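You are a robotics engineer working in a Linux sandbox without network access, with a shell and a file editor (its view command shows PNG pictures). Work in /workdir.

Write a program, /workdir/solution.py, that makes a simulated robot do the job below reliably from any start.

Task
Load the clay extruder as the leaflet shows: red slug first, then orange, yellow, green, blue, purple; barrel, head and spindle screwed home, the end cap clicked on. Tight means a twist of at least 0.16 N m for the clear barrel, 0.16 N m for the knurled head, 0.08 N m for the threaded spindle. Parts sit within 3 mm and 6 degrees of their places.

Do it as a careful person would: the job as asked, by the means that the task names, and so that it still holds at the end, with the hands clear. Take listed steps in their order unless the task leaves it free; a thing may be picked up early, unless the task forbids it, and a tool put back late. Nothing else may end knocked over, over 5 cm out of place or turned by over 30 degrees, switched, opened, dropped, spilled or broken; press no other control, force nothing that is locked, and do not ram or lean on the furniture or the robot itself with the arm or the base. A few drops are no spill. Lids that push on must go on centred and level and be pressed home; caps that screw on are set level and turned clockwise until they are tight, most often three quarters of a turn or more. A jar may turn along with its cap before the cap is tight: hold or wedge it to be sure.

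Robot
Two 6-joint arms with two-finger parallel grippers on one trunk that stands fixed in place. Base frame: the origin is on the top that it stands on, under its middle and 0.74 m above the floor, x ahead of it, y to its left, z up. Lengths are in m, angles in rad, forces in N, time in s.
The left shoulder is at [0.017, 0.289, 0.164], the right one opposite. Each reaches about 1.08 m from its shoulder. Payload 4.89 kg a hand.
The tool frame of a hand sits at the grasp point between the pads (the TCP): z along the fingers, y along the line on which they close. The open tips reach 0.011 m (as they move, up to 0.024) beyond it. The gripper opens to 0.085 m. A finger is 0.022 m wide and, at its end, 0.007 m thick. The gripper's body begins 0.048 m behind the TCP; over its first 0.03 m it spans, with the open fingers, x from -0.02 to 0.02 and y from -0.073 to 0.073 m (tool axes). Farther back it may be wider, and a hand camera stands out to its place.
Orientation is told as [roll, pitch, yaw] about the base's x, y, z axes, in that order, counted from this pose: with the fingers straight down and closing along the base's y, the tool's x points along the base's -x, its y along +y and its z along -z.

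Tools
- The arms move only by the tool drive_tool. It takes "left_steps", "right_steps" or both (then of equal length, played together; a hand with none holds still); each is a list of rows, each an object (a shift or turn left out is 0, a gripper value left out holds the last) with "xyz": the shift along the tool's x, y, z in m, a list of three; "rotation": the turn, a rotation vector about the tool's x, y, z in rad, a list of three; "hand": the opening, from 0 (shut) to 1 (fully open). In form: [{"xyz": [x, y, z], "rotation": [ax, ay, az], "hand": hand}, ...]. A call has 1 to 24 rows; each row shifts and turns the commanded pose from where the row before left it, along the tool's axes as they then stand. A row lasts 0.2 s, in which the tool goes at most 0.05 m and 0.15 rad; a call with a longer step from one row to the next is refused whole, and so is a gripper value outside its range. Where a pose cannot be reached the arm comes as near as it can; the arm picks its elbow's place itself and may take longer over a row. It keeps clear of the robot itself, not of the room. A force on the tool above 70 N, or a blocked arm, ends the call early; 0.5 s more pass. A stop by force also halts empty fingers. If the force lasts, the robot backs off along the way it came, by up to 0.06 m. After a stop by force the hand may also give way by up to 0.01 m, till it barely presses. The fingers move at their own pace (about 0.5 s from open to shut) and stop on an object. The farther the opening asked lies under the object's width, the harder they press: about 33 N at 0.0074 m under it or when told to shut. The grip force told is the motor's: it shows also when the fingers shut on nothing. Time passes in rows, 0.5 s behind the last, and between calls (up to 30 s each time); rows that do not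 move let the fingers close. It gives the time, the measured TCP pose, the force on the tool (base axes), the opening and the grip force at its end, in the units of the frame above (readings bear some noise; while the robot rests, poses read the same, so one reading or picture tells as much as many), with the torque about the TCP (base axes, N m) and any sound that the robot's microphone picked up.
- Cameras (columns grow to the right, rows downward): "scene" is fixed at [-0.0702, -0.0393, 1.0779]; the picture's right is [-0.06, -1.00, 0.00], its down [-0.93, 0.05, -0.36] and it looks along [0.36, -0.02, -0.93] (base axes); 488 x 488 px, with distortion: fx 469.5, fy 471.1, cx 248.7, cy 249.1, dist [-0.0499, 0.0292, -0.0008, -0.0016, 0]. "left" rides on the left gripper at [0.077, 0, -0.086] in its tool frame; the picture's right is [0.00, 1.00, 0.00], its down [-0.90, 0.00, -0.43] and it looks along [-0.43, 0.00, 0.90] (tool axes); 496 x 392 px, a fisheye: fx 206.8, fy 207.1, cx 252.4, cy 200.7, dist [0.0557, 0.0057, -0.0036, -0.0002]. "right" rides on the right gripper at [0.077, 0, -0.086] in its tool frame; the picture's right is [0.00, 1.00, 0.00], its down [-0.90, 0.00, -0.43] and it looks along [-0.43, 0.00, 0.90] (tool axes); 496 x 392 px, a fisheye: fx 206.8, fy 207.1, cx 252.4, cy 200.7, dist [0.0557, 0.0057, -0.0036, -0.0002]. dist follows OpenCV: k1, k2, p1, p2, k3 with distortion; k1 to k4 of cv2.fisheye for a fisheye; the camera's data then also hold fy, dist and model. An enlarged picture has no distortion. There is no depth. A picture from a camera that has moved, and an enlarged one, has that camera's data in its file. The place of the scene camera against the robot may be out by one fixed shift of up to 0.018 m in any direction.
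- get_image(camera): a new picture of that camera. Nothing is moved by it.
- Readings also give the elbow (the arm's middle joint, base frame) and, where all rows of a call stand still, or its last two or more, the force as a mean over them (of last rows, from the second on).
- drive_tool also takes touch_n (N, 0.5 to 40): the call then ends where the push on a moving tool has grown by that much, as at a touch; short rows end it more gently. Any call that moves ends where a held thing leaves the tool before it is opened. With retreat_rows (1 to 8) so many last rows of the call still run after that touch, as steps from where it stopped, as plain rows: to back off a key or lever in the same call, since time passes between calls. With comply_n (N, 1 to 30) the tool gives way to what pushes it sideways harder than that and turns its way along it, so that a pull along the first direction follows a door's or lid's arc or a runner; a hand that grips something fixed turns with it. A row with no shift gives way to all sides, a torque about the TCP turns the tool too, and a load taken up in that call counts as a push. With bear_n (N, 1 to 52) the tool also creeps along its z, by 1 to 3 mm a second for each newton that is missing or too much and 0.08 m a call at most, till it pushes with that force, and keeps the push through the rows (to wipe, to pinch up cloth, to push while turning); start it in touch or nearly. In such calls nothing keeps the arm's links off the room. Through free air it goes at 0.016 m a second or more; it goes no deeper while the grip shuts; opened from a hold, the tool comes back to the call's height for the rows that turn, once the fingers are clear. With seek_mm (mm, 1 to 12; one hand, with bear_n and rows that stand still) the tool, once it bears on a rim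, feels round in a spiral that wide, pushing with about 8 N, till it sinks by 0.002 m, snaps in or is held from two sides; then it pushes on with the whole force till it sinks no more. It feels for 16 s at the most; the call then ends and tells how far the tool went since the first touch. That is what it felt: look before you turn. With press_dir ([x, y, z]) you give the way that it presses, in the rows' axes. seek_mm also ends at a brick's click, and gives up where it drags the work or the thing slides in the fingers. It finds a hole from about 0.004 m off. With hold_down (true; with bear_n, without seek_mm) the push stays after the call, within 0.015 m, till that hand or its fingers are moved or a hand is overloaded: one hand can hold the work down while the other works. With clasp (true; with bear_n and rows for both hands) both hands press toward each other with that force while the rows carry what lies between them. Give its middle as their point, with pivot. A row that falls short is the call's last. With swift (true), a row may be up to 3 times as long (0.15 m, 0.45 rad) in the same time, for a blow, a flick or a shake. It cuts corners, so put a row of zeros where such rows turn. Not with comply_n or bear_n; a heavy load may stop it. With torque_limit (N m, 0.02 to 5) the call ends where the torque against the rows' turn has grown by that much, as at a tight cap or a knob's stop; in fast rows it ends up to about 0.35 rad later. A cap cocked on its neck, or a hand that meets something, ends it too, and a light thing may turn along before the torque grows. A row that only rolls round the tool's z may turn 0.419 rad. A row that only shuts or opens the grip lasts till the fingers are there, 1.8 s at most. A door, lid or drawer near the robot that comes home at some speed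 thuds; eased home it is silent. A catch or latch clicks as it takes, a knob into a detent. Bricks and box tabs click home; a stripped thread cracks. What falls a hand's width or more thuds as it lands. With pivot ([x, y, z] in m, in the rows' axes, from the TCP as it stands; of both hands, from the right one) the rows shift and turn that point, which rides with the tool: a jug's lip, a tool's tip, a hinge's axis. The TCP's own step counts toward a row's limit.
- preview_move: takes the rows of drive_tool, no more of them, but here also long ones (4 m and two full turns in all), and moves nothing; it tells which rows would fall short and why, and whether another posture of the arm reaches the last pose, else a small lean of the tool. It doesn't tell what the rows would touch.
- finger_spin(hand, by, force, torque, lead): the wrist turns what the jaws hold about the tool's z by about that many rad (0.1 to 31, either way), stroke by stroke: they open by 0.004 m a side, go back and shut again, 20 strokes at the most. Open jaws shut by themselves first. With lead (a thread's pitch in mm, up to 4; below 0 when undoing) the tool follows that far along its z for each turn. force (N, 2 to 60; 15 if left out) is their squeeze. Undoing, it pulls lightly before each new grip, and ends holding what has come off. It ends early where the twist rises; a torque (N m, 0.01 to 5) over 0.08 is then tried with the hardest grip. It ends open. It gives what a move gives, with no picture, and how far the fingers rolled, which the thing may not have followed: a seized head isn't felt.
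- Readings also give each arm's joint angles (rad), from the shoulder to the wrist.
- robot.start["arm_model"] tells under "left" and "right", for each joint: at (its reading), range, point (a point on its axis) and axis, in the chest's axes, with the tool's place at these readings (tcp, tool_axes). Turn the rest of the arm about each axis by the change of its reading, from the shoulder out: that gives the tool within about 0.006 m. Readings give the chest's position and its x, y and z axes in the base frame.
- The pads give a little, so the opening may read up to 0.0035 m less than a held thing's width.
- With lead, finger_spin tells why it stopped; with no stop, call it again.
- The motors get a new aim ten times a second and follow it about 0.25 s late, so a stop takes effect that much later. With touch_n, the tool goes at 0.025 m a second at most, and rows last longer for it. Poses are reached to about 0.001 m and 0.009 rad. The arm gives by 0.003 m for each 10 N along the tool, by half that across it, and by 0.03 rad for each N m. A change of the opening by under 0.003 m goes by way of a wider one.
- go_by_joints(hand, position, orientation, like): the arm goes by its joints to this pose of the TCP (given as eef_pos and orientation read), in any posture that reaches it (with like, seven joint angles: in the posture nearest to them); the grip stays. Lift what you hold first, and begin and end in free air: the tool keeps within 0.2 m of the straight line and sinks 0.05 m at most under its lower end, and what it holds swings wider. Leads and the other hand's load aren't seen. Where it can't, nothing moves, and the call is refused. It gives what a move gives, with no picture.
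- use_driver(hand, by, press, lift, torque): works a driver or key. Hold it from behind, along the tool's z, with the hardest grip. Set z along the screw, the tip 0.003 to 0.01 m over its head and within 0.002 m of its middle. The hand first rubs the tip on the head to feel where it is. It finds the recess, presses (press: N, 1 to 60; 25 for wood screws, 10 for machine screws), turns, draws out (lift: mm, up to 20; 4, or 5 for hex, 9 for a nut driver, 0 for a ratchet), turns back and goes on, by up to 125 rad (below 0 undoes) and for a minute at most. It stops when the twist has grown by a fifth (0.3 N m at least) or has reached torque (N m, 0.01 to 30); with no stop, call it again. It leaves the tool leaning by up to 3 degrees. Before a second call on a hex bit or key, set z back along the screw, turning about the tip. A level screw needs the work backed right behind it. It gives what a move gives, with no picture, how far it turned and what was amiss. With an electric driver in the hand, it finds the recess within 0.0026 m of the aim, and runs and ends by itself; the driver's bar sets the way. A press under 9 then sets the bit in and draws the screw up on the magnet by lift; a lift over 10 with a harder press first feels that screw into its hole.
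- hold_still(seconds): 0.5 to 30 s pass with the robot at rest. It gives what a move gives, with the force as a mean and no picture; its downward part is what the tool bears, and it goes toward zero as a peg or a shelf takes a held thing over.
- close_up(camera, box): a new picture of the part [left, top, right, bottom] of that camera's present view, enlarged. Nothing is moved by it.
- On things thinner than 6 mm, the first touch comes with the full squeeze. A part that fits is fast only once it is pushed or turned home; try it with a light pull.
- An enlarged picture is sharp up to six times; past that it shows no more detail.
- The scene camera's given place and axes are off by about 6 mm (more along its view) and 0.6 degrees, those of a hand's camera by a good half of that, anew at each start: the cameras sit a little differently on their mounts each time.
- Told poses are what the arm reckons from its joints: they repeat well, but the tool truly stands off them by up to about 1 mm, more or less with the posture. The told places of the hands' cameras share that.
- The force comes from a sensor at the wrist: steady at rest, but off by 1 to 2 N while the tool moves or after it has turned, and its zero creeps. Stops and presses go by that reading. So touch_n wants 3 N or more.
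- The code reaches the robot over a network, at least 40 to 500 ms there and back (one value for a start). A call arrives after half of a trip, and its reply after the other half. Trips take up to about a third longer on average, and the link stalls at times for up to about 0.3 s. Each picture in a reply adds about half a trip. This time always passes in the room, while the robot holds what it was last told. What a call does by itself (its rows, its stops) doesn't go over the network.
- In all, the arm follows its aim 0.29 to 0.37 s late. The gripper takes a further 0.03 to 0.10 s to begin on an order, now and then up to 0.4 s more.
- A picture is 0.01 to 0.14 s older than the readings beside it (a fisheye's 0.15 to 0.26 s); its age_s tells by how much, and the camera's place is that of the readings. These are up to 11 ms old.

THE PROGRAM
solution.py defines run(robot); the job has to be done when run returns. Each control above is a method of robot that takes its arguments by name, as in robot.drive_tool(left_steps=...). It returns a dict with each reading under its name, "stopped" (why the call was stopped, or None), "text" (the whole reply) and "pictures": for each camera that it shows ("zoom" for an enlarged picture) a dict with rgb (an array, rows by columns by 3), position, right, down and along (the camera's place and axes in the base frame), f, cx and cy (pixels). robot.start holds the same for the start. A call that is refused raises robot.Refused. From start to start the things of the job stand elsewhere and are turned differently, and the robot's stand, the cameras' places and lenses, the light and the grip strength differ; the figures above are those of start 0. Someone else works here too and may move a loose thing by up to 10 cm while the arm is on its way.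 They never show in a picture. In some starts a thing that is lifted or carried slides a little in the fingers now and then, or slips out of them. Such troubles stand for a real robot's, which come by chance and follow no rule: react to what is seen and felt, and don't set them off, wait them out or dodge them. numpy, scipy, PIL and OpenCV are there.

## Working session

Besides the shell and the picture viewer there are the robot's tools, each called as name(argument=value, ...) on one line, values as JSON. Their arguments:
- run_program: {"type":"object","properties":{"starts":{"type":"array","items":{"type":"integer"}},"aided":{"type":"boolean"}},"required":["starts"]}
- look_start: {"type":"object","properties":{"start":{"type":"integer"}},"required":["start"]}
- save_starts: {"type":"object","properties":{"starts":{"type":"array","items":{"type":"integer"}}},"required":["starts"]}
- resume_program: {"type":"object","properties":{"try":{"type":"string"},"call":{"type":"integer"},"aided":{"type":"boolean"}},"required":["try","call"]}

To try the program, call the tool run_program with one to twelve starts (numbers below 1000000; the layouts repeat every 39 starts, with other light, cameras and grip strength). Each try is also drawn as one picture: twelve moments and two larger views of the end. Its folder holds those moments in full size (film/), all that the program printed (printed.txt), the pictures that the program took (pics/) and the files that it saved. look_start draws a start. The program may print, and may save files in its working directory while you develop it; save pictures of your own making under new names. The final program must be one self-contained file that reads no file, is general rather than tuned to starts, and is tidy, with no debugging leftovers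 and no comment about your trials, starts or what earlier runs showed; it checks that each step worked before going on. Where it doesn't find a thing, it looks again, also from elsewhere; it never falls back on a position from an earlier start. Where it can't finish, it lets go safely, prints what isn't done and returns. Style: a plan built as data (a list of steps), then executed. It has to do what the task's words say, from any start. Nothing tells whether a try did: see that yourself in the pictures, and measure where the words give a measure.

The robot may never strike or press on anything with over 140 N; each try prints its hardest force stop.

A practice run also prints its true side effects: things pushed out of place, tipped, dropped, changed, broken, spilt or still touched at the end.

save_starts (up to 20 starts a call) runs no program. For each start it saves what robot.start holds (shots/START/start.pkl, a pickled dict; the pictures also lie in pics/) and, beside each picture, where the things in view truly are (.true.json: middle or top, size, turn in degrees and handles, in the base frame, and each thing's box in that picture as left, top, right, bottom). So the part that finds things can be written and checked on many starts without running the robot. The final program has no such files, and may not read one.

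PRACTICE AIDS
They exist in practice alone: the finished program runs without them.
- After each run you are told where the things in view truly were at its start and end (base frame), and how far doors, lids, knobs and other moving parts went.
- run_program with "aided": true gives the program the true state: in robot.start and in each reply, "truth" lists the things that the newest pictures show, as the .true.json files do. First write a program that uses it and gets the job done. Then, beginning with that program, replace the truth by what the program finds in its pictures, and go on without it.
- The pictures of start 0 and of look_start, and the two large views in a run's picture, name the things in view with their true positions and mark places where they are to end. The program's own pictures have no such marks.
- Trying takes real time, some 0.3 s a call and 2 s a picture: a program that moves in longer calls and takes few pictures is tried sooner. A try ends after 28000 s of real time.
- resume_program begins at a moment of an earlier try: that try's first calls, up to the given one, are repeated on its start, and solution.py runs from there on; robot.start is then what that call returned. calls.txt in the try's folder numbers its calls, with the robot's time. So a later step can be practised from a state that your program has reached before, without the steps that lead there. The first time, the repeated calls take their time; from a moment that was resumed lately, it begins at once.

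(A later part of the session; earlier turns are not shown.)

View /workdir/tmp/a.png

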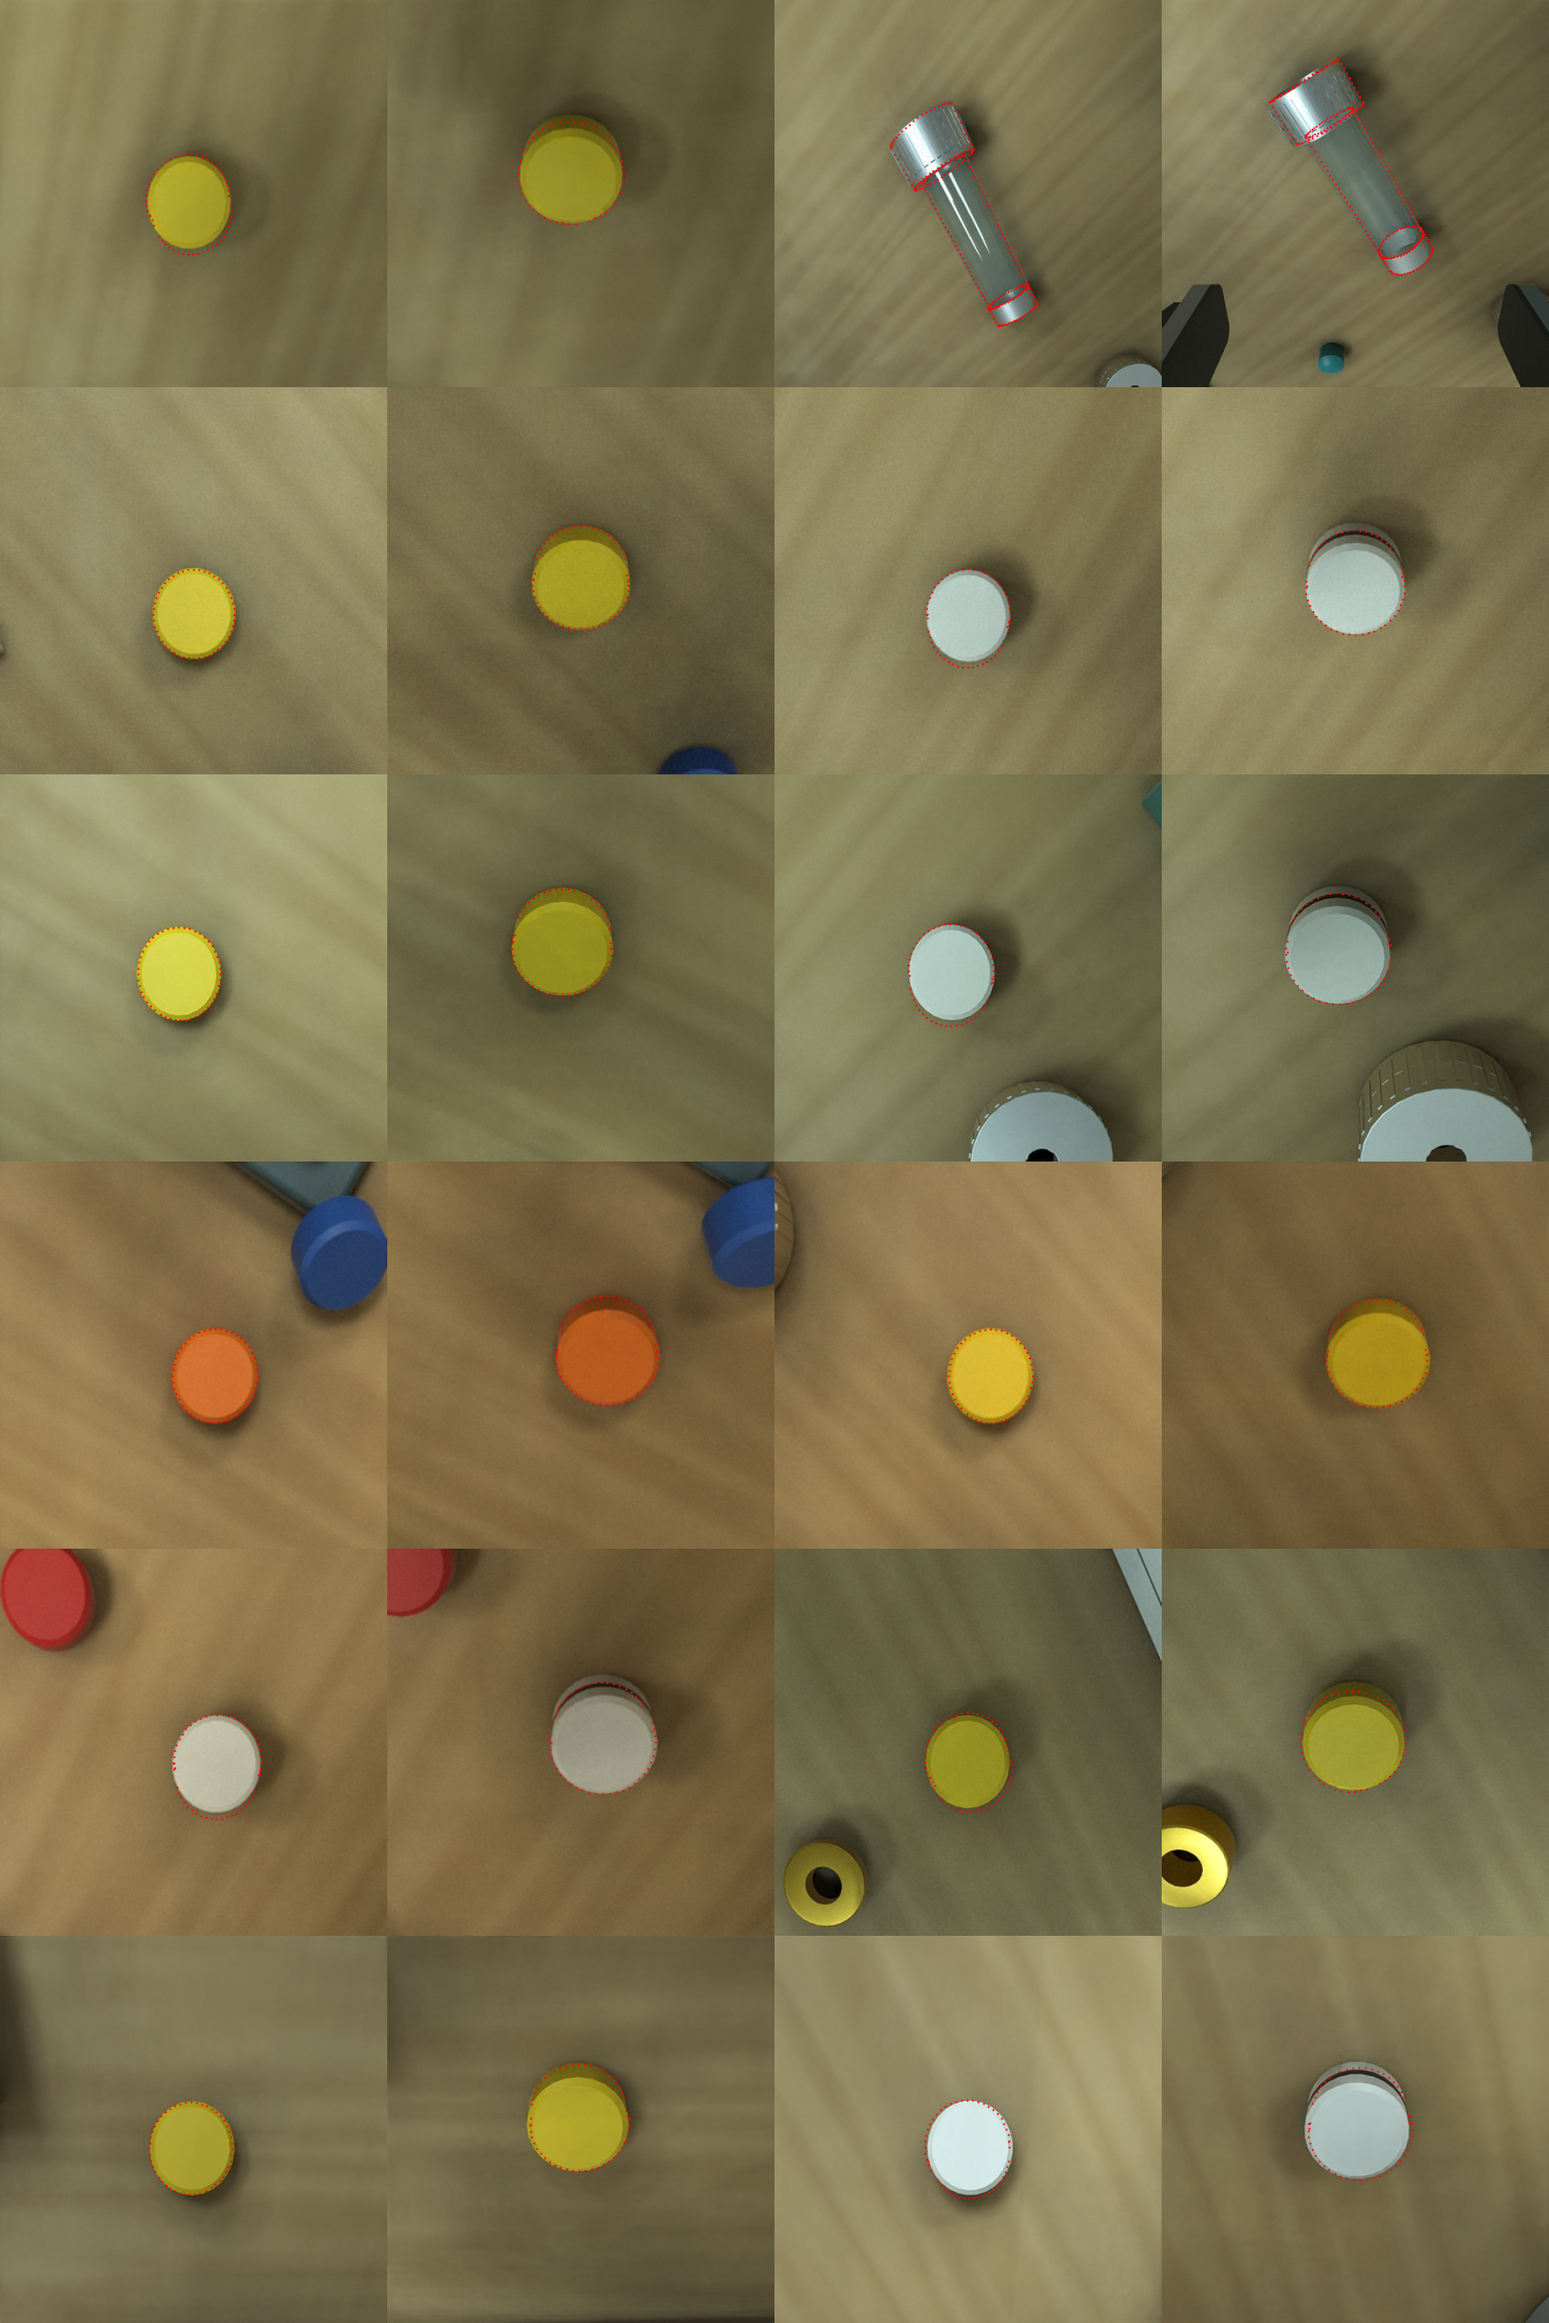

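```bash
cd /workdir && cat build.sh && wc -l src/*.py dev/*.py && cat src/k0.py src/kp.py
```

```text
#!/bin/bash
cd /workdir; cat src/k0.py src/kp.py src/k1.py src/k2.py src/k3.py src/k4.py $(ls src/k5.py src/k6.py 2>/dev/null) "$@" > solution.py; python3 -m py_compile solution.py && rm -rf __pycache__
  140 src/k0.py
  178 src/k1.py
   85 src/k2.py
  186 src/k3.py
  104 src/k4.py
   83 src/kp.py
   96 dev/base0.py
   32 dev/e1.py
   10 dev/e10.py
   16 dev/e11.py
   20 dev/e12.py
   12 dev/e13.py
   22 dev/e2.py
   25 dev/e3.py
   35 dev/e4.py
   14 dev/e5.py
    5 dev/e6.py
   11 dev/e7.py
   28 dev/e8.py
   16 dev/e9.py
   16 dev/ev.py
   43 dev/mech.py
   37 dev/mock.py
   19 dev/off.py
    9 dev/s1.py
   25 dev/s2.py
   13 dev/spy.py
   74 dev/tools.py
 1354 total
from typing import NamedTuple

import cv2
import numpy as np
from scipy.optimize import least_squares
from scipy.spatial.transform import Rotation
UP = np.array([0.0, 0.0, 1.0])
FINGERS_DOWN = np.diag([-1.0, 1.0, -1.0])
MAX_OPENING = 0.085
CAMERA_IN_TOOL = np.array([0.077, 0.0, -0.086])
YAWS = np.radians(np.arange(-180, 180, 15))

def unit(v):
    return v / np.linalg.norm(v, axis=-1, keepdims=True)

def turn(vector):
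    return Rotation.from_rotvec(vector).as_matrix()

def tool_axes(yaw, lean=0.0):
    """Fingers down, leant toward the camera's side by `lean`, then turned about the vertical by `yaw`."""
    return turn(np.multiply.outer(yaw, UP)) @ FINGERS_DOWN @ turn(np.multiply.outer(lean, [0.0, 1.0, 0.0]))

def grid(*values):
    return [axis.ravel() for axis in np.meshgrid(*values)]

def tip_reach(opening):
    return float(np.interp(opening, [0.0, 0.022, 0.038, 0.055, 0.085], [0.024, 0.024, 0.0228, 0.0202, 0.011]))

def hand_spheres(opening):
    """Spheres (x, y, z, radius; tool frame) that cover the gripper and its camera."""
    side, tip = opening / 2, tip_reach(opening)
    finger = [(x, side + 0.004, tip - 0.004, 0.004) for x in (-0.0075, 0.0, 0.0075)]
    finger += [(x, side + 0.006, tip - 0.013, 0.006) for x in (-0.006, 0.006)]
    finger += [(x, side + 0.008, tip - 0.026, 0.008) for x in (-0.005, 0.005)]
    finger += [(0.0, side + 0.014, tip - 0.041, 0.014), (0.0, side + 0.018, tip - 0.056, 0.018),
               (0.0, 0.046, -0.062, 0.021), (0.0, 0.048, -0.085, 0.022)]
    body = [(0.0, 0.0, -0.072, 0.026), (0.0, 0.0, -0.105, 0.041), (0.0, 0.0, -0.13, 0.042),
            (0.05, 0.0, -0.115, 0.026), (0.08, 0.0, -0.097, 0.028)]
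    return np.array(finger + [(x, -y, z, r) for x, y, z, r in finger] + body)

class Chain:
    """Closed-form kinematics of one arm. The left arm is the mirror image of the right one."""

    UPPER, FORE, SHOULDER, ELBOW, OFFSET, WRIST, TOOL = 0.425, 0.392, 0.138, 0.007, 0.134, 0.1, 0.242

    def __init__(self, hand, start):
        model = start['arm_model'][hand]
        self.mirror = np.array([1.0, 1.0 if hand == 'right' else -1.0, 1.0])
        self.base = np.add(model['point'][0], start['chest position'])
        self.limits = np.delete(np.array(model['range']), 2, 0)

    def frames(self, q):
        q = np.atleast_2d(q)
        sin, cos = (lambda a: np.sin(a)[:, None]), (lambda a: np.cos(a)[:, None])
        ahead = cos(q[:, 0]) * [1, 0, 0] + sin(q[:, 0]) * [0, 1, 0]
        across = np.cross(UP, ahead)
        fore, pitch = q[:, 1] + q[:, 2], q[:, 1] + q[:, 2] - q[:, 3]
        elbow = self.ELBOW * across + self.UPPER * (sin(q[:, 1]) * ahead + cos(q[:, 1]) * UP)
        wrist1 = elbow + self.FORE * (sin(fore) * ahead + cos(fore) * UP)
        wrist2 = wrist1 + (self.OFFSET - self.ELBOW) * across
        link = cos(pitch) * ahead - sin(pitch) * UP
        wrist3 = wrist2 + self.WRIST * link
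        z = cos(q[:, 4]) * across - sin(q[:, 4]) * np.cross(link, across)
        x = -cos(q[:, 5]) * link - sin(q[:, 5]) * np.cross(z, link)
        axes = np.stack([x, np.cross(z, x), z], -1) * np.outer(self.mirror, self.mirror)
        points = np.stack([elbow, wrist1, wrist2, wrist3, wrist3 + self.TOOL * z]) * self.mirror + self.base
        return points, across * self.mirror, axes

    def forward(self, q):
        points, _, axes = self.frames(q)
        return points[-1], axes

    def inverse(self, p, axes):
        """Joint angles with the elbow up; NaN where the pose is out of reach."""
        axes = np.reshape(axes, (-1, 3, 3)) * np.outer(self.mirror, self.mirror)
        x, z = axes[..., 0], axes[..., 2]
        dot = lambda a, b: (a * b).sum(-1)
        wrist3 = (np.atleast_2d(p) - self.base) * self.mirror - self.TOOL * z
        with np.errstate(invalid='ignore', divide='ignore'):
            q0 = np.arctan2(wrist3[:, 1], wrist3[:, 0]) - np.arcsin(self.OFFSET / np.hypot(*wrist3[:, :2].T))
            q0 = (q0 + np.pi) % (2 * np.pi) - np.pi
            ahead = np.stack([np.cos(q0), np.sin(q0), 0 * q0], -1)
            across = np.cross(UP, ahead)
            q4 = np.arccos(dot(z, across))
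            pitch = np.arctan2(-dot(z, ahead), -z[..., 2])
            link = np.cos(pitch)[:, None] * ahead - np.sin(pitch)[:, None] * UP
            wrist2 = wrist3 - self.WRIST * link
            out, up = dot(wrist2, ahead), wrist2[:, 2]
            q2 = np.arccos((out ** 2 + up ** 2 - self.UPPER ** 2 - self.FORE ** 2) / (2 * self.UPPER * self.FORE))
            q1 = np.arctan2(out, up) - np.arctan2(self.FORE * np.sin(q2), self.UPPER + self.FORE * np.cos(q2))
            q5 = np.arctan2(-dot(x, np.cross(z, link)), -dot(x, link))
        return np.stack([q0, q1, q2, q1 + q2 - pitch, q4, q5], -1)

    def allows(self, q, spare=0.08):
        inside = ((q > self.limits[:, 0] + spare) & (q < self.limits[:, 1] - spare)).all(-1)
        return inside & (q[..., 2] > 0.35) & (np.sin(q[..., 4]) > 0.35)

    def spheres(self, q, tool):
        """The links as spheres: those up to the elbow, the forearm's, and those from the wrist on."""
        (elbow, wrist1, wrist2, wrist3, tcp), across, axes = self.frames(q)
        base = np.broadcast_to(self.base, elbow.shape)
        z, shoulder = axes[..., 2], self.SHOULDER * across

        def row(a, b, count, radius):
            centres = a[:, None] + (b - a)[:, None] * np.linspace(0, 1, count)[:, None]
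            return np.concatenate([centres, np.full(centres.shape[:2] + (1,), radius)], -1)

        root = [row(base - 0.15 * UP, base - 0.12 * UP, 2, 0.075), row(base - 0.06 * UP, base + 0.03 * UP, 3, 0.062),
                row(base + 0.4 * shoulder, base + 1.15 * shoulder, 4, 0.063),
                row(base + shoulder, elbow + shoulder, 10, 0.054), row(elbow, elbow + 1.1 * shoulder, 4, 0.062)]
        held = np.einsum('nij,kj->nki', axes, tool[:, :3]) + tcp[:, None]
        end = [row(wrist1 - 0.02 * across, wrist2, 5, 0.044), row(wrist2 + 0.2 * (wrist2 - wrist3), wrist3, 4, 0.044),
               row(wrist3 - 0.025 * z, wrist3 + 0.085 * z, 4, 0.044),
               np.concatenate([held, np.broadcast_to(tool[:, 3:], held.shape[:2] + (1,))], -1)]
        return np.concatenate(root, 1), row(elbow, wrist1, 11, 0.042), np.concatenate(end, 1)

def gap_between(a, b):
    """Smallest gap between two sets of spheres, pose by pose."""
    distance = np.linalg.norm(a[..., :, None, :3] - b[..., None, :, :3], axis=-1)
    return (distance - a[..., :, None, 3] - b[..., None, :, 3]).min((-1, -2))

def box_distance(points, centre, half, yaw=0.0):
    outside = np.abs((points - centre) @ turn(UP * yaw)) - half
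    return np.linalg.norm(np.maximum(outside, 0), axis=-1) + np.minimum(outside.max(-1), 0)

def corner_distance(out, up):
    return np.hypot(np.maximum(out, 0), np.maximum(up, 0)) + np.minimum(np.maximum(out, up), 0)

def post_distance(points, xy, radius, top):
    return corner_distance(np.linalg.norm(points[..., :2] - xy[:2], axis=-1) - radius, points[..., 2] - top)

def ball_distance(points, balls):
    return np.min([np.linalg.norm(points - ball[:3], axis=-1) - ball[3] for ball in balls], 0)

def trunk_distance(points):
    mast = unit(np.array([-0.22, 0.0, 1.0]))
    offset = points - 0.1 * UP
    to_mast = np.linalg.norm(offset - np.maximum(offset @ mast, 0)[..., None] * mast, axis=-1) - 0.02
    return np.minimum.reduce([to_mast, post_distance(points, np.zeros(2), 0.051, 0.09),
                              box_distance(points, [-0.018, 0.0, 0.097], [0.096, 0.03, 0.013])])

FACE, BORE, SIDE = range(3)
LEVEL = np.radians(9)
COLOURS = {'grey': (0.0, 0.0), 'wood': (0.15, -0.26), 'brass': (0.22, -0.86), 'red': (0.9, -0.02),
           'orange': (0.58, -0.55), 'yellow': (0.15, -0.98), 'green': (-0.52, -0.32), 'teal': (-0.7, 0.04),
           'blue': (-0.3, 0.51), 'purple': (0.36, 0.63)}

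class Pose(NamedTuple):
    """Where a round part is: the middle of its top face, and its axis from foot to top."""
    face: np.ndarray
    axis: np.ndarray

    @property
    def tilt(self):
        return float(np.arccos(np.clip(self.axis[2], -1, 1)))

class Part(NamedTuple):
    """A round part. Heights count from the top face of its first section, which is the one that is gripped."""
    name: str
    colour: str
    body: tuple
    bore: float = 0.0
    grip: float = 0.006
    metal: bool = False
    bevel: float = 0.0

    @property
    def radius(self):
        return self.body[0][0]

    @property
    def height(self):
        return -min(low for _, low, _ in self.body)

    @property
    def extent(self):
        return float(np.hypot(self.height, self.radius))

    @property
    def contrast(self):
        """How much lightness and the two tints count toward its edges."""
        return np.float32([0.15 if self.bevel and self.colour != 'grey' else 1.0, 1.3, 1.3])

    @property
    def leanings(self):
        """The axes to try where it does not stand upright."""
        yaws, tilts = grid(YAWS[::2], [0.4, 0.7, 1.1, 1.57]) if self.height < 0.05 else grid(
            np.radians(np.arange(0, 360, 5)), [1.57])
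        return -tool_axes(yaws, tilts)[..., 2]

    def resting(self, near, axis):
        """The pose with this axis that rests on the same ground as an upright one with its face at `near`."""
        flat = np.sqrt(max(1 - axis[2] ** 2, 0))
        lowest = min(min(low * axis[2], high * axis[2]) - radius * flat for radius, low, high in self.body)
        return Pose(near + [*(axis[:2] * self.height / 2), -self.height - lowest], axis)

    def distance(self, pose, points):
        up = (points - pose.face) @ pose.axis
        out = np.sqrt(np.maximum(((points - pose.face) ** 2).sum(-1) - up ** 2, 0))
        return np.min([corner_distance(out - radius, np.maximum(up - high, low - up))
                       for radius, low, high in self.body], 0)

    def score(self, edges, inside, outside, axis):
        if self.colour == 'grey':
            return edges * (0.4 + 0.6 * inside)
        return 0.5 * (edges * inside + inside - outside)

def slug(colour):
    return Part(colour + ' slug', colour, ((0.0105, -0.012, 0.0),), bevel=0.001)

SOCKET = Part('socket', 'grey', ((0.015, -0.012, 0.0),), 0.0115, metal=True)
DIE = Part('die', 'brass', ((0.0108, -0.011, 0.0),), 0.00485, 0.0065, metal=True)
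RING = Part('seal ring', 'grey', ((0.01425, -0.008, 0.0),), 0.01125, 0.0055)
BARREL = Part('barrel', 'grey', ((0.014, -0.012, 0.0), (0.0135, -0.089, -0.012), (0.019, -0.111, -0.089)),
              0.01125, 0.028, metal=True)
SLUGS = [slug(colour) for colour in ('red', 'orange', 'yellow', 'green', 'blue', 'purple')]
PISTON = Part('piston', 'grey', ((0.0109, -0.016, 0.0),), bevel=0.001)
HEAD = Part('head', 'grey', ((0.01875, -0.022, 0.0),), 0.0045, 0.017, metal=True)
SPINDLE = Part('spindle', 'grey', ((0.011, -0.01, 0.0), (0.004, 0.0, 0.021), (0.004, -0.082, -0.01)), 0.0, 0.011,
               metal=True)
WHEEL = Part('hand wheel', 'grey', ((0.027, -0.012, 0.0),), 0.00475, 0.008)
CAP = Part('end cap', 'teal', ((0.009, -0.015, 0.0),), 0.0, 0.01, bevel=0.002)
PARTS = [DIE, RING, BARREL, *SLUGS, PISTON, HEAD, SPINDLE, WHEEL, CAP]
```

```bash
cd /workdir && cat src/k1.py src/k2.py
```

```text
class Trouble(Exception):
    """A step did not go as it should; it may be worth another attempt."""

class Room:
    """What the arm keeps clear of, as named distance functions."""

    def __init__(self):
        self.solids = {'table': lambda points: points[..., 2] + 0.0005,
                       'trunk': lambda points: trunk_distance(points) - 0.004}

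    def distance(self, points, ignore=()):
        return np.min([solid(points) for name, solid in self.solids.items() if name not in ignore], 0)

class Arm:
    """One arm: its commanded pose, collision-checked moves and the gripper."""

    def __init__(self, robot, hand, room):
        self.robot, self.hand, self.room = robot, hand, room
        self.chain = Chain(hand, robot.start)
        self.reading = robot.start
        self.aim = self.pose
        self.load = np.zeros((0, 4))

    @property
    def pose(self):
        axes = Rotation.from_euler('xyz', self.reading[self.hand + '_orientation']).as_matrix() @ FINGERS_DOWN
        return np.array(self.reading[self.hand + '_eef_pos']), axes

    @property
    def opening(self):
        return self.reading[self.hand + '_opening']

    @property
    def joints(self):
        return self.chain.inverse(*self.aim)[0]

    def shape(self):
        return np.vstack([hand_spheres(self.opening), self.load])

    def clearance(self, q, tool=None, ignore=()):
        """The room to spare at each of these joint angles; negative where they will not do."""
        q = np.atleast_2d(q)
        spare = np.full(len(q), -1.0)
        allowed = self.chain.allows(q)
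        if allowed.any():
            root, fore, end = self.chain.spheres(q[allowed], self.shape() if tool is None else tool)
            moving = np.concatenate([root[:, 5:], fore, end], 1)
            moving[:, :root.shape[1] - 5 + fore.shape[1] + 13, 3] += 0.012
            spare[allowed] = np.minimum.reduce([
                (self.room.distance(moving[..., :3], ignore) - moving[..., 3]).min(1),
                gap_between(end, root[:, :19]) - 0.031, gap_between(end[:, 13:], fore) - 0.01])
        return spare

    def line(self, start, goal, count=None):
        """Joint angles along the straight line between two poses."""
        swing = Rotation.from_matrix(start[1].T @ goal[1]).as_rotvec()
        count = count or int(max(np.linalg.norm(goal[0] - start[0]) / 0.012, np.linalg.norm(swing) / 0.06)) + 2
        share = np.linspace(0, 1, count)[:, None]
        q = self.chain.inverse(start[0] + share * (goal[0] - start[0]), start[1] @ turn(share * swing))
        return q if np.abs(np.diff(q, axis=0)).max() < 1.0 else q * np.nan

    def route(self, start, goal, tool=None, ignore=()):
        """Legs of joint angles that lead clear of everything from one pose to another, or None."""
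        def sweep(a, b):
            qa, qb = self.chain.inverse(*a)[0], self.chain.inverse(*b)[0]
            return np.linspace(qa, qb, int(np.nan_to_num(np.abs(qb - qa).max()) / 0.025) + 2)

        def raised(pose, height):
            return np.array([pose[0][0], pose[0][1], max(pose[0][2], height)]), pose[1]

        def backed(pose, way):
            return pose[0] - way * pose[1][:, 2], pose[1]

        def options():
            yield [self.line(start, goal)]
            yield [sweep(start, goal)]
            lowest = min(start[0][2], goal[0][2])
            for height in lowest + np.arange(0.03, 0.4, 0.04):
                a, b = raised(start, height), raised(goal, height)
                for middle in (self.line, sweep):
                    yield [self.line(start, a), middle(a, b), self.line(b, goal)]
            for way in (0.0, 0.04, 0.09, 0.15):
                a, b = backed(start, way), backed(goal, way)
                yield [self.line(start, a), sweep(a, b), self.line(b, goal)]
                for place in ([0.3, -0.2, 0.34], [0.25, 0.0, 0.4], [0.38, -0.45, 0.34]):
                    for yaw in (0.0, 1.5, -1.5):
                        via = (np.array(place) * self.chain.mirror, tool_axes(yaw))
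                        yield [self.line(start, a), sweep(a, via), sweep(via, b), self.line(b, goal)]

        ends = self.clearance(np.vstack([self.chain.inverse(*start), self.chain.inverse(*goal)]), tool, ignore)
        if ends[1] < -0.002:
            return None
        for legs in options():
            legs = [leg for leg in legs if not np.abs(leg[0] - leg[-1]).max() < 1e-6] or legs[:1]
            q = np.vstack(legs)
            if np.isnan(q).any():
                continue
            places = self.chain.forward(q)[0]
            gone, left = (np.linalg.norm(places - pose[0], axis=1) for pose in (start, goal))
            needed = np.minimum(np.minimum(ends[0] + 0.04 * gone, ends[1] + 0.04 * left), 0.015) - 0.003
            if (self.clearance(q, tool, ignore) >= needed).all():
                return legs
        return None

    def ranked(self, places, axes, cost, spare):
        """Indices of the poses that can be reached from here, the best first."""
        effort = np.abs(self.chain.inverse(places, axes) - self.joints) @ [0.1, 0.1, 0.1, 0.1, 0.1, 0.04]
        cost = np.where(spare > 0, cost + np.nan_to_num(effort) - 40 * np.minimum(spare, 0.015), np.inf)
        return [i for i in np.argsort(cost)[:25] if np.isfinite(cost[i])]

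    def call(self, tool, **arguments):
        self.reading = getattr(self.robot, tool)(**arguments)
        return self.reading

    def drive(self, places, axes, **options):
        """Drives through these poses, one a row. Tells whether the last was reached without a stop."""
        for first in range(0, len(places), 24):
            rows, origin = [], self.aim[0]
            for place, frame in zip(places[first:first + 24], axes[first:first + 24]):
                rows.append({'xyz': (self.aim[1].T @ (place - self.aim[0])).tolist(),
                             'rotation': Rotation.from_matrix(self.aim[1].T @ frame).as_rotvec().tolist()})
                self.aim = (place, frame)
            reply = self.call('drive_tool', **{self.hand + '_steps': rows}, **options)
            if reply['stopped'] and "on the row's line" in reply['text'] and np.linalg.norm(self.aim[0] - origin) > 0:
                way = unit(self.aim[0] - origin)
                self.aim = (origin + way * ((self.pose[0] - origin) @ way), self.aim[1])
                return False
            astray = Rotation.from_matrix(self.aim[1].T @ self.pose[1]).magnitude()
            if reply['stopped'] or np.linalg.norm(self.pose[0] - self.aim[0]) > 0.005 or astray > 0.04:
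                self.aim = self.pose
                return False
        return True

    def shift(self, place, axes=None, stride=0.02, **options):
        """A straight, unchecked move, for short ways."""
        axes = self.aim[1] if axes is None else axes
        swing = Rotation.from_matrix(self.aim[1].T @ axes).as_rotvec()
        count = int(max(np.linalg.norm(place - self.aim[0]) / stride, np.linalg.norm(swing) / 0.1)) + 1
        share = np.linspace(0, 1, count + 1)[1:, None]
        return self.drive(self.aim[0] + share * (place - self.aim[0]), self.aim[1] @ turn(share * swing), **options)

    def follow(self, q):
        """Drives along a leg of joint angles, easing in and out."""
        places, axes = self.chain.forward(q)
        turned = Rotation.from_matrix(np.swapaxes(axes[:-1], 1, 2) @ axes[1:]).magnitude()
        effort = np.max([np.linalg.norm(np.diff(places, axis=0), axis=1) / 0.036, turned / 0.125,
                         np.abs(np.diff(q, axis=0)).max(1) / 0.16], 0)
        effort = np.r_[0, np.cumsum(effort + 1e-9)]
        count = int(effort[-1]) + 1
        pace = np.r_[0.5, np.ones(count - 1), 0.5] if count > 1 else np.ones(1)
        marks = np.cumsum(pace) / pace.sum() * effort[-1]
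        return self.drive(*self.chain.forward(np.stack([np.interp(marks, effort, angle) for angle in q.T], 1)))

    def travel(self, place, axes, ignore=()):
        legs = self.route(self.aim, (np.asarray(place, float), axes), ignore=ignore)
        if legs is None:
            raise Trouble('no clear way for the arm')
        for leg in legs:
            if not self.follow(leg):
                raise Trouble('the arm stopped on its way')

    def settle(self, within=0.0007):
        """In free air: takes out what is left between the wanted and the measured pose."""
        wanted = self.aim
        for _ in range(3):
            place, axes = self.pose
            offset, swing = wanted[0] - place, Rotation.from_matrix(axes.T @ wanted[1]).as_rotvec()
            if np.linalg.norm(offset) < within and np.linalg.norm(swing) < 0.011:
                break
            share = 1.0 if np.linalg.norm(offset) > 0.002 else 0.6
            self.aim = (wanted[0] - share * offset, wanted[1] @ turn(-swing * (np.linalg.norm(swing) > 0.011)))
            self.shift(*wanted)

    def grip(self, width):
        share = float(np.clip(width / MAX_OPENING, 0, 1))
        self.call('drive_tool', **{self.hand + '_steps': [{'hand': share}]})
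        return self.opening

class View:
    """An enlarged picture of a hand camera, with its pose corrected for how the camera sits on its mount."""

    def __init__(self, picture, mount):
        red, green, blue = np.moveaxis(np.log(cv2.GaussianBlur(np.float32(picture['rgb']), (0, 0), 1.0) + 15), -1, 0)
        self.tones = np.dstack([(red + green + blue) / 3, red - green, blue - green])
        self.focal, self.middle = picture['f'], np.array([picture['cx'], picture['cy']])
        self.told = np.array(picture['position']), np.array([picture[way] for way in ('right', 'down', 'along')])
        self.correct(mount)

    def correct(self, mount):
        self.position = self.told[0] + mount[:3] @ self.told[1]
        self.axes = turn(mount[3:]).T @ self.told[1]

    def project(self, points):
        seen = (points - self.position) @ self.axes.T
        return self.middle + self.focal * seen[..., :2] / np.maximum(seen[..., 2:], 1e-3)

    def rays(self, pixels):
        flat = (pixels - self.middle) / self.focal
        return unit(np.concatenate([flat, np.ones(flat.shape[:-1] + (1,))], -1) @ self.axes)

    def sample(self, image, points):
        """The image's values where these points (rows by columns) appear; NaN outside the picture."""
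        pixels = self.project(points).astype(np.float32)
        return cv2.remap(image, pixels, None, cv2.INTER_LINEAR, borderValue=(np.nan,) * 4)

class Eye:
    """The camera on an arm's hand."""

    def __init__(self, arm):
        self.arm, self.mount = arm, np.zeros(6)
        self.lens = arm.robot.get_image(camera=arm.hand)['pictures'][arm.hand]
        self.axes_in_tool = np.array([self.lens[way] for way in ('right', 'down', 'along')]) @ arm.pose[1]

    def shoot(self, target, span):
        """An enlarged picture of what lies within `span` of the target."""
        self.arm.call('hold_still', seconds=0.5)
        place, axes = self.arm.pose
        seen = self.axes_in_tool @ ((target - place) @ axes - CAMERA_IN_TOOL)
        angle = np.arctan2(np.hypot(*seen[:2]), seen[2])
        bent = angle * (1 + self.lens['dist'][0] * angle ** 2)
        middle = np.array([self.lens['cx'], self.lens['cy']]) + self.lens['f'] * bent * unit(seen[:2] + 1e-9)
        half = int(np.clip(self.lens['f'] * np.arctan(span / np.linalg.norm(seen)), 30, 150))
        column, row = np.clip(middle, half, np.array(self.lens['rgb'].shape[1::-1]) - half).astype(int).tolist()
        reply = self.arm.robot.close_up(camera=self.arm.hand,
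                                        box=[column - half, row - half, column + half, row + half])
        return View(reply['pictures']['zoom'], self.mount)

    def aim(self, target, distance, slant=0.0, yaw=None, ignore=(), shun=()):
        """Takes the camera to where it has a free view of the target, about `slant` off the vertical."""
        arm = self.arm
        yaws, slants, offs, farther = grid(YAWS, [-0.9, -0.65, -0.4, -0.2, 0.0, 0.2, 0.4], [0.0, 0.2, 0.4], [1, 1.4])
        axes, sight = tool_axes(yaws, offs - slants), tool_axes(yaws, -slants)[..., 2]
        cameras = target - distance * farther[:, None] * sight
        places = cameras - axes @ CAMERA_IN_TOOL
        q = arm.chain.inverse(places, axes)
        spare = arm.clearance(q)
        way = target - np.linspace(0.02, distance, 14)[:, None] * sight[:, None]
        free = np.minimum(arm.room.distance(way, ('table', 'unseen') + ignore).min(1),
                          gap_between(np.insert(way, 3, 0.0, -1), arm.chain.spheres(q, arm.load)[0]) - 0.08 * distance)
        cost = 2 * np.abs(np.abs(slants) - slant) + 0.5 * np.abs(offs - slants) + farther
        cost += 100 * np.clip(0.014 - free, 0, None)
        if yaw is not None:
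            cost += 1 - np.cos(yaws - yaw)
        for view in shun:
            cost += 10 * np.clip(0.35 - np.linalg.norm(unit(target - view.position) - sight, axis=1), 0, None)
        for i in arm.ranked(places, axes, cost, spare):
            if arm.route(arm.aim, (places[i], axes[i])):
                return arm.travel(places[i], axes[i])
        raise Trouble('no place to look from')

def park(robot, arm):
    """Raises both hands and folds the other arm away behind its own base."""
    idle = Arm(robot, 'left', arm.room)
    for each in (arm, idle):
        each.shift(np.r_[each.aim[0][:2], 0.42], stride=0.04)
    folded = np.array([idle.joints[0], -0.55, 1.85, 1.3, np.pi / 2, 0.0])
    for q in (folded, np.r_[-2.7, folded[1:]], np.array([-2.7, -0.05, 1.5, 1.45, np.pi / 2, 0.0])):
        if not idle.follow(np.linspace(idle.joints, q, 60)):
            raise Trouble('the idle arm stopped on its way')
    root, fore, _ = idle.chain.spheres(idle.joints, idle.shape())
    balls = np.vstack([root[0, [1, 2, 3, 4, 6, 8, 10, 12, 14, 16, 19, 20, 22]], fore[0, [2, 4]]])
    arm.room.solids['idle arm'] = lambda points: ball_distance(points, balls) - 0.008
```

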